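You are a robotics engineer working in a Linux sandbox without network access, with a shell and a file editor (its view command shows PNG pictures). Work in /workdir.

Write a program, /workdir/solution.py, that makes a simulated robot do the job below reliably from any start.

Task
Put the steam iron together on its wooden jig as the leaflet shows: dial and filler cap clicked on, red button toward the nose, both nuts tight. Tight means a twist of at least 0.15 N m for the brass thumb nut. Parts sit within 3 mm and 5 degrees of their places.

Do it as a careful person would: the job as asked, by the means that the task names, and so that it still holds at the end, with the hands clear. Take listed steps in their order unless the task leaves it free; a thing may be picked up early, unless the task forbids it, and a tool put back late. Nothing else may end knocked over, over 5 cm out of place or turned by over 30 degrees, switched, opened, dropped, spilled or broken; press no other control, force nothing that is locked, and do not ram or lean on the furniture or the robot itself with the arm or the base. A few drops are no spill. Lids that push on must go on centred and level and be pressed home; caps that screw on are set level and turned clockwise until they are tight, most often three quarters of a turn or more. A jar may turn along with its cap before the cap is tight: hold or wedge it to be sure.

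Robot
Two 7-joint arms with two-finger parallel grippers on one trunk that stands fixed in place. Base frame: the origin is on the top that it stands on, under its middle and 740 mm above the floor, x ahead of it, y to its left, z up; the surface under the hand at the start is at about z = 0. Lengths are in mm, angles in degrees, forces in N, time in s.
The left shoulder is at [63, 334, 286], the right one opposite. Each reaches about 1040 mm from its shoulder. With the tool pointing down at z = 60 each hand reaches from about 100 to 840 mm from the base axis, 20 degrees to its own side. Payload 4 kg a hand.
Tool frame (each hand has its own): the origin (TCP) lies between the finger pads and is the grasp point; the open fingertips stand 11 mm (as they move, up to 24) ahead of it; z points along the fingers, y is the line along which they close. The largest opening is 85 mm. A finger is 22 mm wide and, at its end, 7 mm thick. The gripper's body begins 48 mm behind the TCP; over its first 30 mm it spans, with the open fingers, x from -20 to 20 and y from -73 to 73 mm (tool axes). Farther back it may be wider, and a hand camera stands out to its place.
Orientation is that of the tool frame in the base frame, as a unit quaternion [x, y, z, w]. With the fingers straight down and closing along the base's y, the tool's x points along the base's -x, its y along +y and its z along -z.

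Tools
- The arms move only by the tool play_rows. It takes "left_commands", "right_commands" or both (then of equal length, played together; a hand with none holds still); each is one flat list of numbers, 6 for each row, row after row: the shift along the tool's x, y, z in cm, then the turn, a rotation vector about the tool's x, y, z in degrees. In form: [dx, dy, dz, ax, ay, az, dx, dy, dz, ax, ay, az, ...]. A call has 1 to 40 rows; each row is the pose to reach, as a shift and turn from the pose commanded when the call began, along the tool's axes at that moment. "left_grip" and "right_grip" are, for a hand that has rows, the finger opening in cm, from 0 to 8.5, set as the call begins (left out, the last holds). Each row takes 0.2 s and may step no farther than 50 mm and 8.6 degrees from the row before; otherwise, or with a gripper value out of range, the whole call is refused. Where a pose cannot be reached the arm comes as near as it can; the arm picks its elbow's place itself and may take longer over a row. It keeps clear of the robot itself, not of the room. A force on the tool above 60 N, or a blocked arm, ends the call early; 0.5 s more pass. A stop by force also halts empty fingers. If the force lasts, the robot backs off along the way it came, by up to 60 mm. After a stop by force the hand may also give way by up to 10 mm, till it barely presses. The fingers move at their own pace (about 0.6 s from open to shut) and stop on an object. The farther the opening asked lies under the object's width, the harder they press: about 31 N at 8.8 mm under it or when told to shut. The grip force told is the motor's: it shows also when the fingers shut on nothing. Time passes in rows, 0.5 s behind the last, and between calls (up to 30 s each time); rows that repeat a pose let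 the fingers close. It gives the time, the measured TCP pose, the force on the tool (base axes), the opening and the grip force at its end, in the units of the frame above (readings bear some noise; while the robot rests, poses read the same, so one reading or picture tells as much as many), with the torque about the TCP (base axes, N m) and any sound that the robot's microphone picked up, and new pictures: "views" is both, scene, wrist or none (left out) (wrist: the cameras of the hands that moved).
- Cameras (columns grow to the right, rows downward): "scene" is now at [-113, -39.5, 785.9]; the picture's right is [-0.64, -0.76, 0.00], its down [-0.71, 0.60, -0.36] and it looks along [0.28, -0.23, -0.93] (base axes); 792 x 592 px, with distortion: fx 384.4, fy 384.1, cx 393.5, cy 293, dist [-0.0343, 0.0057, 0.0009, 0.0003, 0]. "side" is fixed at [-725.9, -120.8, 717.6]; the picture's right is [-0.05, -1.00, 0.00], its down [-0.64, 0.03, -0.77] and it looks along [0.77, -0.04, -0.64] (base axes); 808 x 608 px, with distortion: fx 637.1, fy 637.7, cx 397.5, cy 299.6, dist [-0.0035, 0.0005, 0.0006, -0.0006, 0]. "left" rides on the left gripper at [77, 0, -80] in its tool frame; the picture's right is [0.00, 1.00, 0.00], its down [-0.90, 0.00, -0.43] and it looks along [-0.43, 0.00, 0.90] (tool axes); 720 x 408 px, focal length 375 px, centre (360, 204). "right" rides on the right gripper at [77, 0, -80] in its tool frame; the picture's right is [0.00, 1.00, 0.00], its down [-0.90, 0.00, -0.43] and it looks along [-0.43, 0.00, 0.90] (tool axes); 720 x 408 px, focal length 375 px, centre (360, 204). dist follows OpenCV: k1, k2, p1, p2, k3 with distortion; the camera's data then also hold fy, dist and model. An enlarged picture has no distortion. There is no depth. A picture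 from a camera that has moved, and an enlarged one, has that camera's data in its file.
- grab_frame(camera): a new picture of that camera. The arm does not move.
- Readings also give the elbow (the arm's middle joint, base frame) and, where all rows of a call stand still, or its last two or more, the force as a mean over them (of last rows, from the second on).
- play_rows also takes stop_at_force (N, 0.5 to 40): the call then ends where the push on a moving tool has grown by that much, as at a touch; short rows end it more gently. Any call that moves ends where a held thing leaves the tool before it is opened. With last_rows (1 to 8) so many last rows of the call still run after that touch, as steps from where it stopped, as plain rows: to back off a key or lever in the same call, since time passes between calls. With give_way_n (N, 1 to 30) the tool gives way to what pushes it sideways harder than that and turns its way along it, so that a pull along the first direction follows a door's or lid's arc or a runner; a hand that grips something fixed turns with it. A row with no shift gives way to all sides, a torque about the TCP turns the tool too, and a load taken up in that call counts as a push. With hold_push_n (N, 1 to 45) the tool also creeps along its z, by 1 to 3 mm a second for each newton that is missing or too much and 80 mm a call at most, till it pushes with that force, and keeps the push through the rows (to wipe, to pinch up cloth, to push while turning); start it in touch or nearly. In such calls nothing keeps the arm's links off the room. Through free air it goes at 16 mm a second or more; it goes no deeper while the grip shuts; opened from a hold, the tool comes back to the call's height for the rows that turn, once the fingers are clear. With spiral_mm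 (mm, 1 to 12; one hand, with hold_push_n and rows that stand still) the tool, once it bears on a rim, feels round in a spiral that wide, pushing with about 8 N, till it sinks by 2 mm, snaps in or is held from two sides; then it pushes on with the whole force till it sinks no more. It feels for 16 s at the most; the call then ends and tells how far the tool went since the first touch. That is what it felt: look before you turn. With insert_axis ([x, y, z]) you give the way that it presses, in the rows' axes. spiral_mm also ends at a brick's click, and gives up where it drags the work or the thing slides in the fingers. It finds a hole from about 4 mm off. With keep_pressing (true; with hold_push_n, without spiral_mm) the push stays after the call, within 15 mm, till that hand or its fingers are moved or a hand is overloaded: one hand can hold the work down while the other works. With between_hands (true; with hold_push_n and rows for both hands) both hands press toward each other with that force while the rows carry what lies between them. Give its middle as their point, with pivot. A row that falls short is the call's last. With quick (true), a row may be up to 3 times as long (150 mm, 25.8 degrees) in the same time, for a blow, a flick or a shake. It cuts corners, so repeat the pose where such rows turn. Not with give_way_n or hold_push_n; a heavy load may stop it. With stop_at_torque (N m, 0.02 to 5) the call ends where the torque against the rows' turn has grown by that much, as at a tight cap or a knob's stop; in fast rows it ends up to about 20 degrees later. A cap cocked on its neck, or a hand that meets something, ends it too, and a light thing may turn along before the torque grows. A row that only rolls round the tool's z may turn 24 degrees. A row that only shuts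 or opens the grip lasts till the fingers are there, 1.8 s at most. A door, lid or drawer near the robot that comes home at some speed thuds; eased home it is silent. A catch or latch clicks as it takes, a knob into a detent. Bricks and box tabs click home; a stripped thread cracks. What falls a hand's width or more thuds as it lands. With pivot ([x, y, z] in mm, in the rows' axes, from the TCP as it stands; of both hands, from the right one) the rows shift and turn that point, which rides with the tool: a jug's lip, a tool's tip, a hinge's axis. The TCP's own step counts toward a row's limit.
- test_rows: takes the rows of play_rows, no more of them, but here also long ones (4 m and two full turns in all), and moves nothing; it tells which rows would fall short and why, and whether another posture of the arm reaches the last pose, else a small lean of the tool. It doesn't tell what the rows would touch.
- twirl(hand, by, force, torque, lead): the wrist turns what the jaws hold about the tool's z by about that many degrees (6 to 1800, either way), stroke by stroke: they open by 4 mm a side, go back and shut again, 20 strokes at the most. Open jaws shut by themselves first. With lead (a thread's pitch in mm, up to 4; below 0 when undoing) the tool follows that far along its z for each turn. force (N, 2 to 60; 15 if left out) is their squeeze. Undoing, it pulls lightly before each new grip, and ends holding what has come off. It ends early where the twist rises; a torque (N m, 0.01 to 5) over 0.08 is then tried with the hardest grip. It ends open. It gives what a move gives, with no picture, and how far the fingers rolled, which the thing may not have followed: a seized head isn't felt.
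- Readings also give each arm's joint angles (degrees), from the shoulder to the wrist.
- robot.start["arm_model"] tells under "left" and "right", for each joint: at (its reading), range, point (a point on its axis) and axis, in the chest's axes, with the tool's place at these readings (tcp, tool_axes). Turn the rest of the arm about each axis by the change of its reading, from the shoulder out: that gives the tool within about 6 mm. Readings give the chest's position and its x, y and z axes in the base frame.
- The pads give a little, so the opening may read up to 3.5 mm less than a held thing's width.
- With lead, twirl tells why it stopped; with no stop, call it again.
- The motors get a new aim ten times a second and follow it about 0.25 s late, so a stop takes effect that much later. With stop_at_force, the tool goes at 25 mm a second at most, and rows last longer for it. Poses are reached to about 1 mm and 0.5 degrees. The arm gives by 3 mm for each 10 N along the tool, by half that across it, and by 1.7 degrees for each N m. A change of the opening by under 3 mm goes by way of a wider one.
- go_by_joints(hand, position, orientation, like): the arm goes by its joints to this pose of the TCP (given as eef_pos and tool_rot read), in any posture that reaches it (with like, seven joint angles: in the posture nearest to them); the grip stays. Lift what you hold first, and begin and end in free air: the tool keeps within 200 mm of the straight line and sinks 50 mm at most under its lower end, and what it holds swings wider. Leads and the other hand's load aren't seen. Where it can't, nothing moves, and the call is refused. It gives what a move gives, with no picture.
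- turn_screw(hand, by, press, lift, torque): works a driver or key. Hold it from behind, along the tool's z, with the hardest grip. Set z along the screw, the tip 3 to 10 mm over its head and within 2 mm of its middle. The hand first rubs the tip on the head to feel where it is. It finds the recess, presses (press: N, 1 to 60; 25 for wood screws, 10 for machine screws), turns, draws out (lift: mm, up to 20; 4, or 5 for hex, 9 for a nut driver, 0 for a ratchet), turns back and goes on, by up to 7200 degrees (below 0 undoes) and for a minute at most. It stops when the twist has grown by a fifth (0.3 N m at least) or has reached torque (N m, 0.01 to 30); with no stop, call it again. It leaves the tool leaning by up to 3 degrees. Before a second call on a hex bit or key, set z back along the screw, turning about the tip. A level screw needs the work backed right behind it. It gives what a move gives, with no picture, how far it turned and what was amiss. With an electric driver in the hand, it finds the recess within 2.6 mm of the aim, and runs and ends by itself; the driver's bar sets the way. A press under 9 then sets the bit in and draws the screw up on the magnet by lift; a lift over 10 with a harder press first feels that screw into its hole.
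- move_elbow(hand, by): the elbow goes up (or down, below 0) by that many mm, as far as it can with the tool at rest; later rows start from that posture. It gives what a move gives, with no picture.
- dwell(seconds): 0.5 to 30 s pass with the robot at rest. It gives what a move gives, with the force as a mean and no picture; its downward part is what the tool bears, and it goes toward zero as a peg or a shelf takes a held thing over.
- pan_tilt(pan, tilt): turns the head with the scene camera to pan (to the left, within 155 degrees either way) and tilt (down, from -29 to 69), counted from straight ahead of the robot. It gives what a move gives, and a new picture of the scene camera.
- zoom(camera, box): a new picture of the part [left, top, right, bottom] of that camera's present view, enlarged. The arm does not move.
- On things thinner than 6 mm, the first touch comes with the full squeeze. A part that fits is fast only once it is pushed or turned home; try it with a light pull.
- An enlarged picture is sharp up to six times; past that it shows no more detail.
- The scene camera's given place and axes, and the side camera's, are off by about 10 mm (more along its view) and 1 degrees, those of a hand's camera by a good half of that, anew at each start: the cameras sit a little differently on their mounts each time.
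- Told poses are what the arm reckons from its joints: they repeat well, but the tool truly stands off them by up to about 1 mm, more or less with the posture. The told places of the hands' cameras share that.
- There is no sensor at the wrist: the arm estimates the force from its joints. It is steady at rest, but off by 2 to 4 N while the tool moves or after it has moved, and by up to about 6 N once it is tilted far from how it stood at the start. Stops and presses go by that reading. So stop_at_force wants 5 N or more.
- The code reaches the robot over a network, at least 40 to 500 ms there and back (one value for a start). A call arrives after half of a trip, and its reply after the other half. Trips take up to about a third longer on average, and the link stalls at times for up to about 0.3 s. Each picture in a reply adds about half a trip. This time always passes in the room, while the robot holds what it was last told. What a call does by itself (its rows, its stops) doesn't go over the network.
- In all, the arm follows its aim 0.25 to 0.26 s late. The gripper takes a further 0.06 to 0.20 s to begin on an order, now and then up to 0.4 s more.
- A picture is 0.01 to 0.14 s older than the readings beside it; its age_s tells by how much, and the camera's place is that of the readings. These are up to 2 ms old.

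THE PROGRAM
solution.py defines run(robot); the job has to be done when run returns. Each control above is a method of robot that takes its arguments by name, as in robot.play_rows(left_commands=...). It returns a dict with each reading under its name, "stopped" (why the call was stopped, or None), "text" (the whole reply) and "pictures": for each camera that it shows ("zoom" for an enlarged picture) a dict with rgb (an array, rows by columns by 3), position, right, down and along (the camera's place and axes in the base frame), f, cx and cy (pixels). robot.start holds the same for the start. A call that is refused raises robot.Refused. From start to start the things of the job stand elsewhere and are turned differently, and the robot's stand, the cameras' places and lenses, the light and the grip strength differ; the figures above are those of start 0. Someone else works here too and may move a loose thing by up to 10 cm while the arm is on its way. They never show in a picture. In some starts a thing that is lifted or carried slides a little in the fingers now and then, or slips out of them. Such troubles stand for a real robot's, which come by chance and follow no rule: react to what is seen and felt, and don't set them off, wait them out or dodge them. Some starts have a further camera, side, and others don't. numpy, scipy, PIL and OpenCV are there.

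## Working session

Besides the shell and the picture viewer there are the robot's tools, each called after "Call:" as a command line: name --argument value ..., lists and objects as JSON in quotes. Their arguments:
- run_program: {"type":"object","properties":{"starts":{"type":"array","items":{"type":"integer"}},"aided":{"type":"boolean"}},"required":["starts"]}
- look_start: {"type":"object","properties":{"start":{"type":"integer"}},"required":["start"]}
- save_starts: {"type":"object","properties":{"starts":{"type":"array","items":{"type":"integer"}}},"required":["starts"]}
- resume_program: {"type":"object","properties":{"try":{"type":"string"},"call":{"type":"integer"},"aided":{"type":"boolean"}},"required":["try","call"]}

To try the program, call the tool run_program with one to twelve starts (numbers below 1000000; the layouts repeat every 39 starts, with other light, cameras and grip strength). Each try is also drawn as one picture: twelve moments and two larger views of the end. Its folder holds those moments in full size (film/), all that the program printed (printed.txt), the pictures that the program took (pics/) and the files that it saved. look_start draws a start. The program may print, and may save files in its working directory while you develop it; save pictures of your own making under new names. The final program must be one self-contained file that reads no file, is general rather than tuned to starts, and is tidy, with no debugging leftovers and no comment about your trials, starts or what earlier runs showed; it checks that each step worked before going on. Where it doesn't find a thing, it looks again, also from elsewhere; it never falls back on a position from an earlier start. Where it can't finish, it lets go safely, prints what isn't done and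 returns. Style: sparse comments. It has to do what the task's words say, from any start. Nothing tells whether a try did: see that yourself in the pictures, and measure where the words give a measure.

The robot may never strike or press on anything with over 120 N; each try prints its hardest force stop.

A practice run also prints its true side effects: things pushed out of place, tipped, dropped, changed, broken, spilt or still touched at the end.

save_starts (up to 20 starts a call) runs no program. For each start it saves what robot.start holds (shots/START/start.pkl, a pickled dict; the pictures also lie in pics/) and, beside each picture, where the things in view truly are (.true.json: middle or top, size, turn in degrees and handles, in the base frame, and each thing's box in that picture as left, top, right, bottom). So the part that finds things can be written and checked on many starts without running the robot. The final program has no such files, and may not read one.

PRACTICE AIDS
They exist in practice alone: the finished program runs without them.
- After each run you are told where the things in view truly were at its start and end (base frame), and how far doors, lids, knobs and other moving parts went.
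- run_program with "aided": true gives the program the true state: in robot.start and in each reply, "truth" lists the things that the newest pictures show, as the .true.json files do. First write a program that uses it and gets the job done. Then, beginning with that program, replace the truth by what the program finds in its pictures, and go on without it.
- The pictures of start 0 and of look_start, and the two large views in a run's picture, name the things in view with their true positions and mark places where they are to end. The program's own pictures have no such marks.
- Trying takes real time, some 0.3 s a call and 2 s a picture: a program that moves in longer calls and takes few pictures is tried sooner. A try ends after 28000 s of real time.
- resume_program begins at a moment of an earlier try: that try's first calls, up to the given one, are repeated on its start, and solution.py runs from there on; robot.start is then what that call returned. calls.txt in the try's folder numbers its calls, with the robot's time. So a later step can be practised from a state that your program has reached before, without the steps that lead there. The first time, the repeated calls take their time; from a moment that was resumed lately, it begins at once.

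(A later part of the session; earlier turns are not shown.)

```bash
cd /workdir && ls && wc -l src/*.py dev/*.py && cat tmp/build.sh && cat dev/drops.py && cat dev/main.py
```

```text
dev
pics
runs
shots
solution.py
src
start0
tmp
    94 src/a_head.py
    77 src/b_mesh.py
   118 src/b_parts.py
    99 src/c_view.py
   184 src/c_zfind.py
    56 src/c_zlocate.py
    88 src/d_arm.py
   166 src/e_plan.py
   150 src/f_rig.py
   387 src/g_bench.py
   128 src/h_choose.py
   401 src/i_job.py
    30 dev/drops.py
    17 dev/exp1.py
   102 dev/exp2.py
    26 dev/exp3.py
    50 dev/exp4.py
    53 dev/hooks.py
     9 dev/main.py
    82 dev/x.py
  2317 total
#!/bin/bash
# build.sh [dev extra files...]: dev build when given "dev"
cd /workdir
if [ "$1" = dev ]; then shift; cat src/*.py dev/hooks.py "$@" > solution.py
else cat src/*.py | grep -v '#dbg' > solution.py; fi
python -c "import ast;ast.parse(open('solution.py').read())" && wc -l solution.py
python -m pyflakes solution.py 2>/dev/null | head

def run(robot):
    import io,sys,traceback,time
    out=sys.stdout; sys.stdout=f=open('log.txt','w',buffering=1); t0=time.time()
    j=Job(robot); rng=np.random.default_rng(int(abs(robot.start['left_eef_pos'][0]*10)+abs(robot.start['right_eef_pos'][1]*10)))
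    todo=set(SEATS); install=j.install
    def faulty(planner):
        name,kind,hand,rig,b=planner.name,planner.kind,j.hand,j.rig,j.bench
        if name not in todo: return install(planner)
        todo.discard(name)
        mode=rng.choice(['jig','jig','table'] if kind in('plate','shield','tank') else ['jig','table','table'])
        if mode=='table' and kind not in('plate','shield','tank'):
            place,Q=planner.resting_place(hand,j.in_tool()); b.travel(hand,Q,j.load())
            turn=pose(turn=(rng.choice([-1,1])*rng.uniform(35,50),0,0) if kind=='handle' else (0,rng.uniform(-40,60),0))
            goal=raised(rig.tool(hand)@turn,-rng.uniform(0,40))
        elif mode=='table': goal=raised(rig.tool(hand)@pose(turn=(0,rng.uniform(-15,15),0)),30)
        else:
            turns=np.array([flat(0,0,0,y) for y in range(0,360 if kind in ROUND else 1,15)])
            cost,_,Q=planner.over_seat(hand,turns@inv(j.in_tool())); k=(cost+np.abs(Q-rig.joints(hand)).max(axis=1)/100).argmin()
            b.travel(hand,Q[k],j.load())
            goal=shifted(rig.tool(hand)@pose(turn=(0,0,rng.normal(0,12))),np.r_[rng.normal(0,22,2),5])
        rig.move(hand,goal)
        side=rng.normal(0,0.9,2); rig.rows(hand,[np.r_[side*k,0,0,0,0] for k in(1,2,3,3)],GRIPS[kind].width+14); rig.grip(hand,0)
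        log('FORCED DROP',name,mode,rig.tool(hand)[:3,3]); keep(j,'drop')
        raise Trouble('forced drop')
    j.install=faulty; j.tighten=lambda name:None
    try: j.run()
    except Exception: traceback.print_exc(file=f)
    sys.stdout=out; L=open('log.txt').read().split('\n')
    print(' '.join(l[:70].replace('Setback: ','') for l in L if l.startswith(('Setback','Not done','The iron')) or 'Error' in l)[-500:],f'{time.time()-t0:.0f}s')

def run(robot):
    import io,sys,traceback,time
    out=sys.stdout; sys.stdout=f=open('log.txt','w',buffering=1); t0=time.time()
    j=Job(robot)
    try: j.run()
    except Exception: traceback.print_exc(file=f)
    sys.stdout=out; L=open('log.txt').read().split('\n')
    print(' '.join(l[:110] for l in L if l.startswith(('Setback','Not done','The iron')) or 'Error' in l)[-500:],f'{time.time()-t0:.0f}s')
```

```bash
cd /workdir && cat src/a_head.py src/b_mesh.py src/b_parts.py
```

```text
"""Puts the steam iron together on its jig. Lengths in mm, angles in degrees, poses as 4x4 matrices."""
import re
from collections import Counter, namedtuple
from contextlib import suppress
from dataclasses import dataclass
from itertools import chain, islice, product

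import cv2
import numpy as np
from numpy.linalg import inv, norm
from scipy.sparse.csgraph import dijkstra
from scipy.spatial import KDTree
from scipy.spatial.distance import cdist
from scipy.spatial.transform import Rotation

HANDS = ("left", "right")
EX, EY, EZ = np.eye(3)


class Trouble(Exception):
    """A step did not work out."""


def other_than(hand):
    return HANDS[1 - HANDS.index(hand)]


def pose(p=(0, 0, 0), turn=(0, 0, 0)):
    T = np.eye(4)
    T[:3, :3] = Rotation.from_rotvec(np.array(turn, float), degrees=True).as_matrix()
    T[:3, 3] = p
    return T


def nudge(x):
    return pose(x[:3], x[3:6])


def flat(x, y, z=0.0, yaw=0.0):
    return pose((x, y, z), (0, 0, yaw))


def downward(p, yaw, pitch=0.0, roll=0.0):
    """Fingers down, the camera toward yaw. Pitch raises the camera's side."""
    return pose(p, (0, 0, yaw)) @ np.diag([1.0, -1, -1, 1]) @ pose(turn=(0, pitch, 0)) @ pose(turn=(roll, 0, 0))


def raised(T, dz):
    return shifted(T, dz * EZ)


def shifted(T, by):
    T = T.copy()
    T[..., :3, 3] += by
    return T


def apply(T, points):
    return np.asarray(points, float) @ T[:3, :3].T + T[:3, 3]


def turn_of(T):
    return Rotation.from_matrix(T[:3, :3]).as_rotvec(degrees=True)


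def yaw_of(T):
    return np.degrees(np.arctan2(T[1, 0], T[0, 0]))


def lean_of(T):
    return np.degrees(np.arccos(np.clip(T[2, 2], -1, 1)))


def levelled(T):
    return flat(*T[:2, 3], 0, yaw_of(T))


def unit(v):
    return v / (norm(v, axis=-1, keepdims=True) + 1e-12)


def wrap(angle):
    return (angle + 180) % 360 - 180


def apart(A, B):
    """The distance and the angle between two poses."""
    return norm(A[:3, 3] - B[:3, 3]), norm(turn_of(inv(A) @ B))


def placed(T, balls):
    """Balls (x, y, z, radius) carried by one pose or by many."""
    centres = balls[:, :3] @ np.swapaxes(T[..., :3, :3], -1, -2) + T[..., None, :3, 3]
    return np.concatenate([centres, np.broadcast_to(balls[:, 3:], (*centres.shape[:-1], 1))], axis=-1)

# ---------------------------------------------------------------- shapes

def ring(xy, z):
    return np.c_[xy, np.full(len(xy), float(z))]


def circle(x, y, r, z, n=20):
    a = np.arange(n) * 2 * np.pi / n
    return ring(np.c_[x + r * np.cos(a), y + r * np.sin(a)], z)


def rect(x0, x1, half, z, r=0.0):
    if not r:
        return outline([x0, x1], [half, half], z)
    c, s = r * np.cos(np.radians([[0, 30, 60, 90], [90, 60, 30, 0]]))
    return outline(np.r_[x0 + r - c, x1 - r + s], half - r + np.r_[s, c], z)


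def outline(xs, halves, z):
    xs, halves = np.array(xs, float), np.array(halves, float)
    return ring(np.c_[np.r_[xs, xs[::-1]], np.r_[-halves, halves[::-1]]], z)


def lathe(x, y, profile, n=20):
    return [circle(x, y, r, z, n) for r, z in profile]


class Shape:
    """Convex solids (stacks of rings) and flat marks (ring, +1 if darker inside), sampled along their edges."""

    def __init__(self, solids, marks=(), spacing=3.0, counts=None):
        self.planes, edges = [], []
        for k, rings in enumerate(solids):
            V = np.array(rings)
            W = np.roll(V, -1, axis=1)
            side = unit(np.cross(W[:-1] - V[1:], W[1:] - V[:-1]))
            lid = np.tile(EZ, (1, V.shape[1], 1))
            face = np.concatenate([-lid, side, lid])
            for a, b, n1, n2 in ((V, W, face[:-1], face[1:]), (V[:-1], V[1:], side, np.roll(side, 1, axis=1))):
                e = np.concatenate([a, b, n1, n2], axis=2).reshape(-1, 12)
                edges.append(np.c_[e, np.full(len(e), k), np.zeros(len(e))])
            normals = np.r_[side.reshape(-1, 3), [-EZ, EZ]]
            self.planes.append((normals, (normals @ V.reshape(-1, 3).T).max(axis=1)))
        for V, polarity in marks:
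            up = np.tile(EZ if V[0, 2] > 0 else -EZ, (len(V), 1))
            edges.append(np.c_[V, np.roll(V, -1, axis=0), up, up, np.full(len(V), -1), np.full(len(V), polarity)])
        e = np.concatenate(edges)
        span = e[:, 3:6] - e[:, :3]
        self.counts = np.maximum(1, np.round(norm(span, axis=1) / spacing)).astype(int) if counts is None else counts
        i = np.repeat(np.arange(len(e)), self.counts)
        along = (np.arange(len(i)) - (np.cumsum(self.counts) - self.counts)[i] + 0.5) / self.counts[i]
        self.points, self.tangents = e[i, :3] + span[i] * along[:, None], unit(span)[i]
        self.n1, self.n2, self.owner, self.polarity = e[i, 6:9], e[i, 9:12], e[i, 12], e[i, 13]
        self.sharp = ((self.n1 * self.n2).sum(axis=1) < 0.62) | (self.owner < 0)

    def holds(self, points):
        return np.any([(points @ normals.T < offsets).all(axis=-1) for normals, offsets in self.planes], axis=0)

    def hides(self, points, eye, owner=None):
        hidden = np.zeros(len(points), bool)
        for k, (normals, offsets) in enumerate(self.planes):
            a = points @ normals.T - offsets + 0.3
            b = normals @ eye - offsets + 0.3
            t = a / np.where(np.abs(a - b) < 1e-9, 1e-9, a - b)
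            enter = np.where(a > 0, np.where(b < 0, t, 2), 0).max(axis=1)
            leave = np.where((b > 0) & (a <= 0), t, 1).min(axis=1)
            hidden |= (enter < leave) & (True if owner is None else owner != k)
        return hidden

    def seen_from(self, eye):
        ray = unit(eye - self.points)
        a, b = (ray * self.n1).sum(axis=1), (ray * self.n2).sum(axis=1)
        end_on = np.abs((ray * self.tangents).sum(axis=1)) > 0.975
        i = np.flatnonzero(~end_on & ((a * b < 0) | (self.sharp & (a > 0.1) & (b > 0.1))))
        return i[~self.hides(self.points[i], eye, self.owner[i])]


# The iron's frame: x toward the nose, z up from the sole's underside. Each part's own frame has its foot at z = 0.
STATIONS = np.array([0, 17, 37, 61, 90, 120, 147.5, 173, 195, 215, 232, 250]) / 250
BEAM = np.array([45.9, 50.9, 53.7, 55, 54.9, 52.9, 48.25, 40.7, 31.8, 22.1, 12.5, 1]) / 55
JIG_TOP, STUDS, STUD_TOP = 12.0, (-90.0, 35.0), 134.0
COARSE = [0, 3, 6, 11]


def boat(x0, x1, half, z, pick=slice(None)):
    return outline(x0 + STATIONS[pick] * (x1 - x0), BEAM[pick] * half, z)


def box(x0, x1, half, z0, z1):
    return [rect(x0, x1, half, z0), rect(x0, x1, half, z1)]


def bar(x0, x1, half, z0, z1, r):
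    steps = [(r - r * np.cos(a), r - r * np.sin(a)) for a in np.radians([0, 30, 60, 86])]
    levels = [(inset, z0 + dz) for inset, dz in steps[::-1]] + [(inset, z1 - dz) for inset, dz in steps]
    return [rect(x0 + inset, x1 - inset, half - inset, z, r - inset) for inset, z in levels]


BOARD = [rect(-160, 140, 75, 0), rect(-160, 140, 75, 10.8), rect(-158.8, 138.8, 73.8, JIG_TOP)]
PEGS = [lathe(x, side * y, [(5.9, JIG_TOP), (5.9, 15.5), (4.3, 18.2)], 12)
        for x, y in ((-132.1, 25), (-60.1, 62.3), (75.2, 37.3)) for side in (1, -1)]
SCREWS = [(circle(x, y, 3.9, 12.5, 10), 0) for x in (-148, 128) for y in (63, -63)]
RODS = [lathe(x, 0, [(2.45, 22), (2.45, STUD_TOP - 2), (1.45, STUD_TOP)], 12) for x in STUDS]
POSTS = [box(x - 2.5, x + 2.5, 2.5, 22, STUD_TOP) for x in STUDS]
SHAPES = {
    "jig": Shape([BOARD] + PEGS, [(boat(-125, 125, 55, 12.1), 1)] + SCREWS),
    "plate": Shape([[boat(-122.4, 122.4, 53.5, 0), boat(-125, 125, 55, 6)],
                    box(-105, 50, 20, 6, 18) + [rect(-103, 48, 18, 22)]] + RODS),
    "studs": Shape(RODS, (), 1),
    "shield": Shape([[boat(-125, 125, 55, 0), boat(-125, 125, 55, 11.7), boat(-121.7, 120.8, 51.4, 18)]],
                    [(rect(-105.6, 50.6, 20.55, 18), 0)]),
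    "tank": Shape([[boat(-113.6, 111.7, 29.35, 0), boat(-113.6, 111.7, 29.35, 22.7), boat(-110.1, 107.8, 25.95, 28)],
                   lathe(72, 0, [(7.5, 28), (7.5, 32.6), (4, 35)]), lathe(-28, 0, [(3.95, 28), (3.95, 34.8), (2.15, 37)])],
                  [(circle(x, 0, 3.3, 28, 40), 1) for x in STUDS] + [(circle(72, 0, 3.4, 35.1), 1)], 2.5),
    "handle": Shape([bar(-81.5, 78.6, 15, 42.5, 66.9, 7.15),
                     [rect(-84.5, -41.2, 19.3, 1.5, 4.8), rect(-81.5, -45.1, 19.2, 36.5, 4.8)],
                     [rect(47.5, 81, 13.6, 1.5, 4.8), rect(50, 76, 14, 36.5, 4.8)]],
                    [(circle(x, 0, 3.23, 66.8, 24), 0) for x in (-62.5, 62.5)] + [(rect(25.5, 41.5, 6.87, 67.2), 0)], 1.5),
    "dial": Shape([lathe(0, 0, [(19.4, 0), (19.4, 7), (19, 13), (18.4, 15), (16.5, 16)], 36)],
                  [(circle(0, 0, 13, 16.1, 60), -1), (circle(0, 0, 4.2, 0), 0)], 1.5),
    "cap": Shape([lathe(0, 0, [(12, 0), (12, 14), (11.4, 15.4), (10, 16)], 48)], [(circle(0, 0, 7.8, 0, 30), 0)], 1.5),
    "nut": Shape([lathe(0, 0, [(11.4, 0), (11.4, 12.5), (11.1, 13)], 48)], [(circle(0, 0, 2.85, 13, 30), 1)], 1.5),
    "leaflet": Shape([[rect(-210, 210, 2, 0) + [0, -94, 0], rect(-210, 210, 2, 265) + [0, 58, 0]]], (), 12),
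}
HULLS = {
    "jig": Shape([box(-160, 140, 75, 0, 14)] + [lathe(*peg[0].mean(axis=0)[:2], [(8, 12), (8, 18)], 4) for peg in PEGS], (), 10),
    "plate": Shape([[boat(-125, 130, 57, z, COARSE) for z in (0, 6)], box(-105, 50, 20, 6, 22)] + POSTS, (), 20),
    "shield": Shape([[r + [0, y, 0] for r in box(-125, 50, 17.2, 0, 18)] for y in (37.8, -37.8)]
                    + [box(-125, -105.5, 46, 0, 18), [outline([50, 127], [46, 5], z) for z in (0, 18)]], (), 20),
    "tank": Shape([[boat(-113, 117, 31, z, COARSE) for z in (0, 29)], box(-32, -24, 4, 28, 37), box(64, 80, 8, 28, 35)], (), 20),
    "handle": Shape([box(-82, 79, 15, 41, 66), box(-85, -41, 20, 0, 41), box(47, 81, 14, 0, 41)], (), 20),
    "dial": Shape([lathe(0, 0, [(21, 0), (21, 16)], 8)], (), 20),
    "cap": Shape([lathe(0, 0, [(13, 0), (13, 16)], 8)], (), 20),
    "nut": Shape([lathe(0, 0, [(13, 0), (13, 13)], 8)], (), 20),
    "leaflet": Shape([[rect(-210, 210, 96, 0), rect(-210, 210, 3, 265) + [0, 58, 0]]], (), 20),
}
SEATS = {"plate": flat(0, 0, 0), "shield": flat(0, 0, 6), "tank": flat(0, 0, 24), "dial": flat(-28, 0, 52),
         "cap": flat(72, 0, 52), "handle": flat(-27.5, 0, 52), "nut 1": flat(STUDS[0], 0, 117),
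         "nut 2": flat(STUDS[1], 0, 117)}
ROUND = ("dial", "cap", "nut")
THREADED = {"tank": 28.0, "handle": 66.8}  # the heights of the rims of their holes


def kind_of(name):
    return name.split()[0]


def flesh(kind):
    """Points spread through a part's body."""
    shape = SHAPES[kind]
    points = np.random.default_rng(0).uniform(shape.points.min(axis=0), shape.points.max(axis=0), (8000, 3))
    return points[shape.holds(points) & HULLS[kind].holds(points)][:150]


# ---------------------------------------------------------------- the robot's body

MOUNT = pose((77, 0, -80), (0, -25.5, 0)) @ pose(turn=(0, 0, 90))


def fingertip(opening):
    """How far the fingertips stand ahead of the TCP: they swing forward as they shut."""
    return np.sqrt(57.15 ** 2 - (opening / 2 - 5.15) ** 2) - 32.26


def fingers(opening):
    """The fingers as solids in the tool's frame, a little too large, to mask them in the hand's pictures."""
    tip, y = fingertip(opening), opening / 2
    solids = []
    for side in (1, -1):
        solids.append([r + [0, side * (y + 7), 0] for r in box(-13.5, 13.5, 9.5, tip - 40, tip + 2.5)])
        solids.append([r + [0, side * (y + 14), 0] for r in box(-22, 22, 22, tip - 75, tip - 33)])
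    return Shape(solids, (), 100)


def hand_balls(opening):
    """Rows of x, y, z, radius that fill the hand, in the tool's frame."""
    tip, y = fingertip(opening), opening / 2
    balls = [(0, 0, -z, 40) for z in (100, 130, 160)] + [(0, 0, -z, 47) for z in (200, 240, 275)]
    balls += [(85, 0, -100, 23), (55, 0, -115, 10), (55, 0, -155, 22)]
    for s in (1, -1):
        balls += [(x, s * (y + 4), tip - 4, 4) for x in (-7, 7)]
        balls += [(x, s * (y + 6.5), tip - z, 7) for x in (-4, 4) for z in (13, 23, 33)]
        balls += [(x, s * b, z, 12) for x in (-9, 9) for b, z in ((y + 18, tip - 47), (y / 2 + 38, -58), (55, -80))]
        balls += [(0, s * 18, -72, 25), (-42, s * 7, -96, 16), (-42, s * 7, -112, 16), (55, s * 32, -155, 22)]
    return np.array(balls, float)


def capsule(a, b, radius, n):
    return np.c_[np.linspace(a, b, n), np.full(n, radius)]


MAST = np.r_[capsule((0, 0, 5), (0, 0, 45), 52, 3), capsule((-105, 11, 105), (54, 11, 105), 16, 11),
             capsule((-105, -11, 105), (54, -11, 105), 16, 11), [(-85, 0, 110, 40)],
             capsule((-5, 0, 130), (-157, 0, 720), 26, 24), [(-120, 0, 770, 85)]]
```

```bash
cd /workdir && cat src/c_view.py src/c_zfind.py src/c_zlocate.py src/d_arm.py
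```

```text
# ---------------------------------------------------------------- fitting shapes to pictures

class View:
    """A picture with its camera's pose; `covers` lists (shape, pose from the camera) that hide what lies behind."""

    def __init__(self, picture):
        self.f, self.centre = picture["f"], np.array([picture["cx"], picture["cy"]]) - 0.5
        self.T = np.eye(4)
        axes = np.stack([picture[k] for k in ("right", "down", "along")], axis=1)
        self.T[:3, :3] = Rotation.from_matrix(axes).as_matrix()
        self.T[:3, 3] = picture["position"]
        self.rgb = np.ascontiguousarray(picture["rgb"])
        if picture.get("dist") is not None:
            cx, cy = self.centre
            lens = np.array([[self.f, 0, cx], [0, picture.get("fy", self.f), cy], [0, 0, 1]])
            plain = np.array([[self.f, 0, cx], [0, self.f, cy], [0, 0, 1]])
            self.rgb = cv2.undistort(self.rgb, lens, np.array(picture["dist"], float), None, plain)
        self.size = np.array(self.rgb.shape[1::-1])
        self.soft = cv2.GaussianBlur(self.rgb.astype(np.float32), (0, 0), 0.9)
        self.covers = []

    def pixels(self, points):
        return self.f * points[..., :2] / np.maximum(points[..., 2:], 1.0) + self.centre

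    def project(self, points):
        return self.pixels(apply(inv(self.T), points))

    def on_plane(self, uv, z):
        uv = np.atleast_2d(uv)
        rays = np.c_[(uv - self.centre) / self.f, np.ones(len(uv))] @ self.T[:3, :3].T
        return self.T[:3, 3] + rays * (z - self.T[2, 3]) / np.minimum(rays[:, 2:], -1e-3)

    def colours(self, uv):
        uv = uv.astype(np.float32)
        return cv2.remap(self.soft, uv[..., 0], uv[..., 1], cv2.INTER_LINEAR, borderMode=cv2.BORDER_REPLICATE)

    def in_sight(self, points, own=None):
        uv = self.pixels(points)
        ok = (points[:, 2] > 20) & ((uv > 4) & (uv < self.size - 4)).all(axis=1)
        for shape, T in self.covers:
            if shape is not own:
                i, back = np.flatnonzero(ok), inv(T)
                ok[i[shape.hides(apply(back, points[i]), back[:3, 3])]] = False
        return ok

    def edges(self, shape, T, reach):
        """For the shape at T (from the camera): sample numbers, their normals in the picture, edges found, weights."""
        i = shape.seen_from(inv(T)[:3, 3])
        i = i[self.in_sight(apply(T, shape.points[i]), shape)]
        if not len(i):
            return i, np.zeros((0, 2)), np.zeros((0, 2)), np.zeros(0)
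        uv = self.pixels(apply(T, shape.points[i]))
        along = unit(self.pixels(apply(T, shape.points[i] + 0.1 * shape.tangents[i])) - uv)
        normal = np.c_[-along[:, 1], along[:, 0]]
        s = np.arange(-int(reach) - 2, int(reach) + 3)
        line = uv[:, None] + s[:, None] * normal[:, None]
        profile = sum(self.colours(line + k * along[:, None]) for k in (-1.5, 0, 1.5)) / 3
        slope = (profile[:, 2:] - profile[:, :-2]) / 2
        g = norm(slope, axis=2) * (slope.sum(axis=2) * shape.polarity[i, None] >= 0)
        before, peak, after = g[:, :-2], g[:, 1:-1], g[:, 2:]
        strength = np.where((peak >= before) & (peak > after) & (peak > 2), peak / (peak + 12), 0)
        j = (strength * np.exp(-0.7 * (s[2:-2] / reach) ** 2)).argmax(axis=1)
        a, b, c, weight = (m[np.arange(len(j)), j] for m in (before, peak, after, strength))
        shift = s[2:-2][j] + np.clip(0.5 * (a - c) / np.minimum(a - 2 * b + c, -1e-6), -0.5, 0.5)
        return i, normal, uv + shift[:, None] * normal, weight


def fit(terms, x, spread, reaches):
    """Moves x so that each (view, shape, x -> pose from the camera) lies on its edges. Reaches are in mm.

    Returns x, the share of samples that met an edge, their number, and the standard errors of x."""
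    x, spread = np.array(x, float), np.array(spread, float)
    first, steps = x.copy(), np.eye(len(x)) * 1e-3
    for reach in reaches:
        found = []
        for view, shape, place in terms:
            T = place(x)
            scale = view.f / max(np.median(apply(T, shape.points[::10])[:, 2]), 50)
            pixels = np.clip(reach * scale, 2, 45)
            found.append((*view.edges(shape, T, pixels), pixels))
        weight = np.concatenate([f[3] for f in found])
        limit = np.concatenate([np.full(len(f[0]), f[4]) for f in found])

        def misses(x):
            return np.concatenate([((view.pixels(apply(place(x), shape.points[i])) - uv) * normal).sum(axis=1)
                                   for (view, shape, place), (i, normal, uv, _, _) in zip(terms, found)])

        r = misses(x)
        J = np.stack([(misses(x + d) - r) / 1e-3 for d in steps], axis=1)
        move = np.zeros(len(x))
        for width in (1.2, 0.9, 0.7, 0.6, 0.6):
            w = weight * np.maximum(0, 1 - ((r + J @ move) / (width * limit)) ** 2) ** 2
            H = J.T @ (J * w[:, None]) + np.diag(spread ** -2)
            move = -np.linalg.solve(H, J.T @ (w * r) + (x - first) / spread ** 2)
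        x = x + move
    met = (np.abs(r + J @ move) < np.maximum(1.2, 0.5 * limit)) & (weight > 0.2)
    return x, met.sum() / max(len(met), 1), len(met), np.sqrt(np.diag(inv(H)))



# ---------------------------------------------------------------- finding things by their colours

# Ranges of lightness, warmth and greenness: logarithms of colour ratios, counted from the table's blue.
PAINTS = {
    "table": ((-1.3, 0.8), (-0.35, 0.21), (-0.08, 0.08)),
    "grey": ((-0.7, 1.5), (0.22, 0.62), (-0.06, 0.075)),
    "cream": ((0.2, 1.5), (0.3, 0.95), (-0.04, 0.125)),
    "ivory": ((0.1, 1.5), (0.35, 0.95), (0.0, 0.2)),
    "green": ((-0.3, 1.2), (0.2, 0.6), (0.095, 0.3)),
    "black": ((-4, -0.05), (0.2, 0.9), (-0.1, 0.16)),
    "yellow": ((-0.8, 1.5), (0.72, 4), (0.11, 1.2)),
    "red": ((-1.5, 1), (0.7, 4), (-1.5, -0.15)),
    "wood": ((-0.25, 1.5), (0.45, 1.9), (-0.02, 0.25)),
    "mat": ((-1.5, -0.06), (0.5, 1.5), (-0.1, 0.15)),
}


def line(a, b, n):
    return np.linspace(a, b, n)


def on_leaflet(xs, heights):
    return np.array([(x, 152 * h - 96, 265 * h) for x in xs for h in heights])


# For each kind: points, the paint that shows there, a weight (below 0: must not show). The first group is sought.
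PROBES = {
    "jig": [(boat(-112, 102, 43, 12), "mat", 2), (rect(-114, -95, 37, 12), "mat", 1),
            (outline([90, 105, 122], [44, 36, 28], 12), "wood", 1),
            (outline(np.linspace(-147, 128, 8), [66] * 8, 12), "wood", 2),
            (np.r_[outline(np.linspace(-174, 154, 7), [90] * 7, 6), rect(-176, 156, 30, 6)], "table", 2)],
    "plate": [(boat(-115, 106, 46, 6), "grey", 3), (line((-85, 0, 22), (35, 0, 22), 6), "grey", 2),
              (boat(-137, 144, 68, 3), "table", 4)],
    "shield": [(boat(-116, 104, 44, 18), "cream", 3), (line((-85, 0, 9), (30, 0, 9), 6), "table", 2),
               (boat(-141, 148, 72, 9), "table", 4)],
    "tank": [(boat(-103, 88, 19, 26), "green", 5), (boat(-134, 138, 50, 14), "table", 4)],
    "handle": [(line((31, 0, 66), (36, 0, 66), 2), "red", 2), (line((-72, 0, 60), (15, 0, 60), 7), "grey", 2.5),
               (line((52, 0, 60), (70, 0, 60), 2), "grey", 1),
               (np.r_[rect(-25, 25, 34, 53), rect(-65, 65, 38, 53), rect(-104, 100, 1, 53)], "table", 3)],
    "dial": [(circle(0, 0, 6, 16, 6), "ivory", 3), (circle(0, 0, 17.5, 11, 10), "black", 3),
             (circle(0, 0, 33, 8, 10), "table", 3)],
    "cap": [(circle(0, 0, 6.5, 11, 8), "yellow", 5), (circle(0, 0, 25, 7, 10), "table", 4)],
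    "leaflet": [(on_leaflet((-198, -105, 0, 105, 198), (0.04, 0.33, 0.62, 0.95)), "cream", 5),
                (np.r_[line((-200, -115, 0), (200, -115, 0), 8), rect(-232, 232, 12, 0) + [0, -85, 0]], "table", 4),
                (np.r_[on_leaflet((-230, 230), (0.55, 0.75, 0.95)), on_leaflet((-150, 0, 150), [1.08])], "cream", -2)],
}
PROBES["nut"] = PROBES["cap"]
FAR = 1e4


class Sight(View):
    """A view that knows its paints: +1 where a pixel has one, -1 where it has not, 0 where the robot is in the way."""

    def __init__(self, picture, blue=None):
        super().__init__(picture)
        self.depth = np.where(self.rgb.max(axis=2) > 0, FAR, 0).astype(np.float32)
        self.depth[[0, -1]] = self.depth[:, [0, -1]] = 0
        self.blue, self.maps = blue, {}
        self.camera, self.told = None, self.T

    def mask_balls(self, balls):
        points = apply(inv(self.T), balls[:, :3])
        for k in np.argsort(balls[:, 3] - points[:, 2]):
            p, uv, radius = points[k], self.pixels(points[k]), balls[k, 3]
            if p[2] > max(radius, 0.57 * norm(p) - radius):
                cv2.circle(self.depth, uv.astype(int), int(self.f * radius * norm(p) / p[2] ** 2), p[2] - radius, -1)

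    def mask_shape(self, shape, T):
        for k in range(len(shape.planes)):
            points = apply(T, shape.points[shape.owner == k])
            uv = self.pixels(points[points[:, 2] > 5]).clip(-1e4, 1e4)
            if len(uv):
                cv2.fillConvexPoly(self.depth, cv2.convexHull(uv.astype(np.int32)), 0)

    def in_sight(self, points, own=None):
        return super().in_sight(points, own) & (self.lookup(self.depth, self.pixels(points)) > points[:, 2])

    def lookup(self, image, uv):
        uv = np.clip(uv + 0.5, 0, self.size - 1).astype(int)
        return image[uv[..., 1], uv[..., 0]]

    def balance(self):
        """Measures the table's blue; what was known of it stays where too little of the table shows."""
        colours = self.soft[::3, ::3][self.depth[::3, ::3] == FAR] + 4
        blueness = np.log(colours[:, 2] / colours[:, 0]) - 2 * (colours[:, 2] < colours[:, 1])
        bluest = np.percentile(blueness, 95) if self.blue is None else np.log(self.blue[2] / self.blue[0]) + 0.04
        if np.mean(blueness > bluest - 0.16) > 0.04:
            self.blue = np.median(colours[blueness > bluest - 0.16], axis=0)
        return self.blue

    def tones(self):
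        if "tones" not in self.maps:
            r, g, b = np.log((self.soft + 4) / self.blue).transpose(2, 0, 1)
            self.maps["tones"] = np.stack([(r + g + b) / 3, r - b, g - (r + b) / 2], axis=2).astype(np.float32)
        return self.maps["tones"]

    def paint(self, name):
        if name not in self.maps:
            low, high = np.array(PAINTS[name], float).T
            self.maps[name] = (cv2.inRange(self.tones(), low, high) // 127).astype(np.int8) - 1
        return self.maps[name] * (self.depth == FAR)

    def tones_of(self, kind, T):
        uv = self.project(apply(T, flesh(kind)))
        return self.lookup(self.tones(), uv)[self.lookup(self.paint("table"), uv) < 0]

    def likeness(self, samples):
        """For each pixel how much it looks like the samples, from 0 to 1; a third where the robot is in the way."""
        scale = np.array([0.5, 0.06, 0.03]) + 0.4 * samples.std(axis=0)
        distance = KDTree(samples / scale).query(self.tones() / scale, [3], distance_upper_bound=4)[0][..., 0]
        return np.where(self.depth == FAR, np.exp(-distance ** 2 / 2), 1 / 3)

    def table_points(self):
        mask = cv2.morphologyEx((self.paint("table") > 0).astype(np.uint8), cv2.MORPH_OPEN, np.ones((5, 5)))
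        _, labels, stats, _ = cv2.connectedComponentsWithStats(mask)
        mask = (mask > 0) & (stats[labels, 4] > 2500)
        return self.on_plane(np.argwhere(mask[::3, ::3])[:, ::-1] * 3, 0)[:, :2]

    def rate(self, kind, places, z):
        """For rows of x, y, yaw: a score, and the worst agreement of a group of probes where it is in view."""
        c, s = np.cos(np.radians(places[:, 2:])), np.sin(np.radians(places[:, 2:]))
        means, shown = [], []
        for points, paint, weight in PROBES[kind]:
            x, y, height = points.T
            world = np.stack([places[:, :1] + c * x - s * y, places[:, 1:2] + s * x + c * y, z + height + 0 * c], 2)
            votes = np.sign(weight) * self.lookup(self.paint(paint), self.project(world))
            means.append(votes.mean(axis=1))
            shown.append(np.abs(votes).mean(axis=1))
        score = np.average(means, axis=0, weights=[abs(group[2]) for group in PROBES[kind]])
        return 0.6 * score + 0.4 * np.min(means, axis=0), (np.array(means) / np.maximum(shown, 0.3)).min(axis=0)

    def find(self, kind, area, z=0.0):
        """Likely places of the kind inside the polygon `area`, as (score, pose), the best first."""
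        step, extent = (4, 12) if kind in ROUND else {"leaflet": (16, 200), "handle": (6, 80)}.get(kind, (8, 120))
        low, high = area.min(axis=0), area.max(axis=0)
        grid = np.mgrid[low[0]:high[0]:step, low[1]:high[1]:step].transpose(1, 2, 0)
        points, paint, _ = PROBES[kind][0]
        top = np.dstack([grid, np.full(grid.shape[:2], z + points[:, 2].mean())])
        painted = (self.lookup(self.paint(paint), self.project(top)) > 0).astype(np.float32)
        close = cv2.blur(painted, (extent // step | 1,) * 2) > (0.002 if kind == "handle" else 0.15)
        inside = cv2.fillConvexPoly(np.zeros(close.shape, np.uint8), ((area - low) / step).astype(int)[:, ::-1], 1)
        cells = grid[close & (inside > 0)]
        yaws = [0] if kind in ROUND else range(-180, 180, 6)
        places = np.concatenate([np.c_[cells, np.full(len(cells), yaw)] for yaw in yaws])
        score = np.concatenate([self.rate(kind, chunk, z)[0] for chunk in np.array_split(places, len(yaws))])
        around = np.mgrid[-3:4, -3:4, -3:4].reshape(3, -1).T * [step / 3, step / 3, 0 if kind in ROUND else 2]
        found = []
        while len(score) and score.max() > 0.15 and len(found) < 6:
            best = places[score.argmax()]
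            score[(norm(places[:, :2] - best[:2], axis=1) < extent + 8) & (abs(wrap(places[:, 2] - best[2])) < 90)] = -1
            fine, agreement = self.rate(kind, best + around, z)
            x, y, yaw = best + around[fine >= fine.max() - 0.02].mean(axis=0)
            found.append((fine.max() * (agreement[fine.argmax()] > 0.45), flat(x, y, z, yaw)))
        return sorted((f for f in found if f[0] > 0.3), key=lambda f: -f[0])

    def settle(self, kind, T, reaches=(8, 5, 3, 2)):
        """Moves a thing that lies level onto its edges. Returns its pose and the share of its edges that were met."""
        back, spread = inv(self.T), [20, 20, 0.01 if kind in ROUND else 10]
        x, share, count, _ = fit([(self, SHAPES[kind], lambda x: back @ T @ flat(x[0], x[1], 0, x[2]))],
                                 np.zeros(3), spread, reaches)
        return T @ flat(x[0], x[1], 0, x[2]), share if count > 25 else 0.0

    def close_up(self, kind, T):
        """Settles a thing from several starts around where it was last seen."""
        best = (T, 0.0)
        for x, y in product((0, -5, 5), repeat=2):
            best = max(best, self.settle(kind, T @ flat(x, y), (5, 4, 3, 2, 1.2)), key=lambda result: result[1])
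            if best[1] > 0.85:
                break
        return best

    def belies(self, kind, T):
        """Whether neither a thing's colours nor, as under glare, its edges are where it was."""
        score = self.rate(kind, np.array([[*T[:2, 3], yaw_of(T)]]), T[2, 3])[0][0]
        return score < -0.25 and self.settle(kind, T, (6, 4, 3, 2))[1] < 0.75

    def has_hole(self, T):
        """Tells a nut from the cap."""
        middle = np.concatenate([circle(0, 0, r, 13, 10) for r in (0.7, 1.8, 3)])
        inner, outer = (self.colours(self.project(apply(T, p))[None])[0].sum(axis=1)
                        for p in (middle, circle(0, 0, 7, 13)))
        return np.percentile(inner, 10) / np.median(outer)


# ---------------------------------------------------------------- finding a part that lies any way up

LIES = {"handle": (0, 90, -90), "dial": (0, 90, 180), "cap": (0, 90, 180), "nut": (0, 90)}


def tumbled(x):
    """Poses for rows of x, y, z, yaw, pitch, roll."""
    T = np.tile(np.eye(4), (len(x), 1, 1))
    T[:, :3, :3], T[:, :3, 3] = Rotation.from_euler("ZYX", x[:, 3:], degrees=True).as_matrix(), x[:, :3]
    return T


def fit_freely(sights, kind, T, reaches, spread):
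    """Returns the pose, the share of its edges that were met, and their number."""
    middle = pose(flesh(kind).mean(axis=0))
    terms = [(s, SHAPES[kind], lambda x, back=inv(s.T) @ T @ middle: back @ nudge(x) @ inv(middle)) for s in sights]
    x, share, count, _ = fit(terms, np.zeros(6), [spread] * 6, reaches)
    return T @ middle @ nudge(x) @ inv(middle), share, count


class Volume:
    """The room around a place, weighed by whether all sights show a part's colours there."""

    def __init__(self, kind, sights, samples, place):
        self.kind, self.step = kind, 3 if kind in ROUND else 5
        self.body, self.random = flesh(kind), np.random.default_rng(0)
        self.middle = self.body.mean(axis=0)
        self.corner = np.r_[place[:2] - 220, -1.5 * self.step]
        self.cells = np.mgrid[0:440:self.step, 0:440:self.step, 0:200:self.step].transpose(1, 2, 3, 0) + self.corner
        votes = [0.1 + s.lookup(s.likeness(samples), s.project(self.cells)) for s in sights]
        self.weights = np.where(self.cells[..., 2] < 0, -1, np.prod(votes, axis=0) ** (2 / len(votes)))

    def rule_out(self, kind, T):
        likely = self.weights > 0.15
        self.weights[likely] *= np.where(HULLS[kind].holds(apply(inv(T), self.cells[likely])), -0.3, 1)

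    def rate(self, x):
        T = tumbled(x)
        points = (self.body[:70] - self.middle) @ T[:, :3, :3].transpose(0, 2, 1) + T[:, None, :3, 3]
        i = np.clip((points - self.corner) / self.step + 0.5, 0, np.array(self.weights.shape) - 1).astype(int)
        return self.weights[i[..., 0], i[..., 1], i[..., 2]].mean(axis=1) - x[:, 2] / 1500

    def guesses(self):
        """For each way of lying and each heading, the pose that fills the likely room best."""
        chance = np.maximum(self.weights.ravel(), 0) ** 4
        seeds = self.cells.reshape(-1, 3)[self.random.choice(len(chance), 3000, p=chance / chance.sum())]
        size = norm(self.body - self.middle, axis=1).mean()
        for roll, yaw in product(LIES.get(self.kind, (0,)), range(0, 360, 45)):
            centre, spread = np.array([yaw, 0, roll]), np.array([15, 10, 10])
            x = np.c_[seeds + self.random.normal(0, 0.4, seeds.shape) * [size, size, 20], np.tile(centre, (len(seeds), 1))]
            for share in (1, 0.7, 0.5, 0.35, 0.25, 0.15, 0.1):
                x = x + share * self.random.normal(0, np.r_[[size / 4] * 3, spread], x.shape)
                x = np.repeat(x[np.argsort(-self.rate(x) + norm((x[:, 3:] - centre) / spread, axis=1) / 80)[:60]], 15, axis=0)
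            yield tumbled(x[:1])[0] @ pose(-self.middle)

def spin(axis, angles):
    K = np.cross(np.eye(3), axis)
    s, c = np.sin(angles)[:, None, None], np.cos(angles)[:, None, None]
    return np.eye(3) + s * K + (1 - c) * (K @ K)


class Arm:
    """Kinematics of one arm, for many postures at once."""

    def __init__(self, model, chest):
        self.at, self.limits = np.array(model["at"]), np.array(model["range"])
        self.axes, self.points = unit(np.array(model["axis"])), np.array(model["point"]) + chest
        self.tool = pose(np.array(model["tcp"]) + chest)
        self.tool[:3, :3] = Rotation.from_matrix(np.array(model["tool_axes"]).T).as_matrix()
        (points,), (axes,), (self.upright,) = self.forward(np.zeros(7))
        self.signs = np.sign([axes[i, 1 if i % 2 else 2] for i in range(7)])
        self.shoulder = np.r_[points[0, :2], points[1, 2]]
        self.lengths = np.diff([*points[[1, 3, 5], 2], self.upright[2, 3]])
        foot = self.shoulder * [1, 1, 0]
        self.stand = np.r_[capsule(foot, self.shoulder, 48, 12), [(*self.shoulder, 62)],
                           capsule(foot + [-18, 0, 10], foot + [-18, 0, 70], 46, 3)]

    def forward(self, Q):
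        turned = np.radians(np.atleast_2d(Q) - self.at)
        T = np.tile(np.eye(4), (len(turned), 1, 1))
        points, axes = [], []
        for i in range(7):
            points.append(T[:, :3, :3] @ self.points[i] + T[:, :3, 3])
            axes.append(T[:, :3, :3] @ self.axes[i])
            T[:, :3, :3] = T[:, :3, :3] @ spin(self.axes[i], turned[:, i])
            T[:, :3, 3] = points[-1] - T[:, :3, :3] @ self.points[i]
        return np.stack(points, axis=1), np.stack(axes, axis=1), T @ self.tool

    def tool_at(self, q):
        return self.forward(q)[2][0]

    def links(self, Q):
        """Balls along the upper arm and the forearm, and the tool's poses."""
        points, _, tools = self.forward(Q)
        share = np.linspace(0, 1, 9)[1:, None]
        centres = np.concatenate([points[:, None, i] * (1 - share) + points[:, None, i + 2] * share for i in (1, 3)], 1)
        return np.concatenate([centres, np.full((*centres.shape[:2], 1), 52.0)], axis=2), tools

    def body(self, q, opening=85):
        links, tools = self.links(q)
        return np.r_[self.stand, links[0], placed(tools[0], hand_balls(opening))]

    def solve(self, tools, swivel):
        """Joint angles for tool poses, the elbow swung by `swivel` from its highest place; and which ones hold."""
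        a, b, c = self.lengths
        line = tools[:, :3, 3] - c * tools[:, :3, 2] - self.shoulder
        u, d = unit(line), np.clip(norm(line, axis=1), a - b + 20, a + b - 1)
        up = unit(EZ - u * u[:, 2:])
        swivel = np.radians(swivel)[:, None]
        out = up * np.cos(swivel) + np.cross(u, up) * np.sin(swivel)
        rise = np.arccos((a * a + d * d - b * b) / (2 * a * d))[:, None]
        z, y = u * np.cos(rise) + out * np.sin(rise), np.cross(out, u)
        upper = np.stack([np.cross(y, z), y, z], axis=2)
        bend = np.pi - np.arccos((a * a + b * b - d * d) / (2 * a * b))

        def zyz(M):
            return np.c_[np.arctan2(M[:, 1, 2], M[:, 0, 2]), np.arccos(np.clip(M[:, 2, 2], -1, 1)),
                         np.arctan2(M[:, 2, 1], -M[:, 2, 0])]

        first = zyz(upper)
        back = np.abs(first[:, 2]) > np.pi / 2
        first[back] = first[back] * [1, -1, 1] + [np.pi, 0, np.pi]
        last = zyz((upper @ spin(EY, bend)).transpose(0, 2, 1) @ tools[:, :3, :3] @ self.upright[:3, :3].T)
        return self.reach(wrap(np.degrees(np.c_[first, bend, last]) * self.signs), tools)

    def reach(self, Q, tools, rounds=5):
        """From postures Q to the tool poses by least joint motion."""
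        for k in range(rounds + 1):
            points, axes, now = self.forward(Q)
            turn = Rotation.from_matrix(tools[:, :3, :3] @ now[:, :3, :3].transpose(0, 2, 1)).as_rotvec()
            miss = np.c_[tools[:, :3, 3] - now[:, :3, 3], 300 * turn]
            if k < rounds:
                J = np.concatenate([np.cross(axes, now[:, None, :3, 3] - points), 300 * axes], axis=2)
                step = J @ np.linalg.solve(J.transpose(0, 2, 1) @ J + 100 * np.eye(6), miss[:, :, None])
                Q = Q + np.degrees(step[:, :, 0]).clip(-15, 15)
        return Q, (norm(miss, axis=1) < 1) & (self.slack(Q) > 0)

    def slack(self, Q):
        """Degrees to the nearest joint limit, less what is kept in reserve."""
        reserve = np.array([[4, 3, 4, 12, 4, 3, 5], [4, 3, 4, 2.5, 4, 3, 5]])
        return np.minimum(Q - self.limits[:, 0] - reserve[0], self.limits[:, 1] - reserve[1] - Q).min(axis=-1)
```

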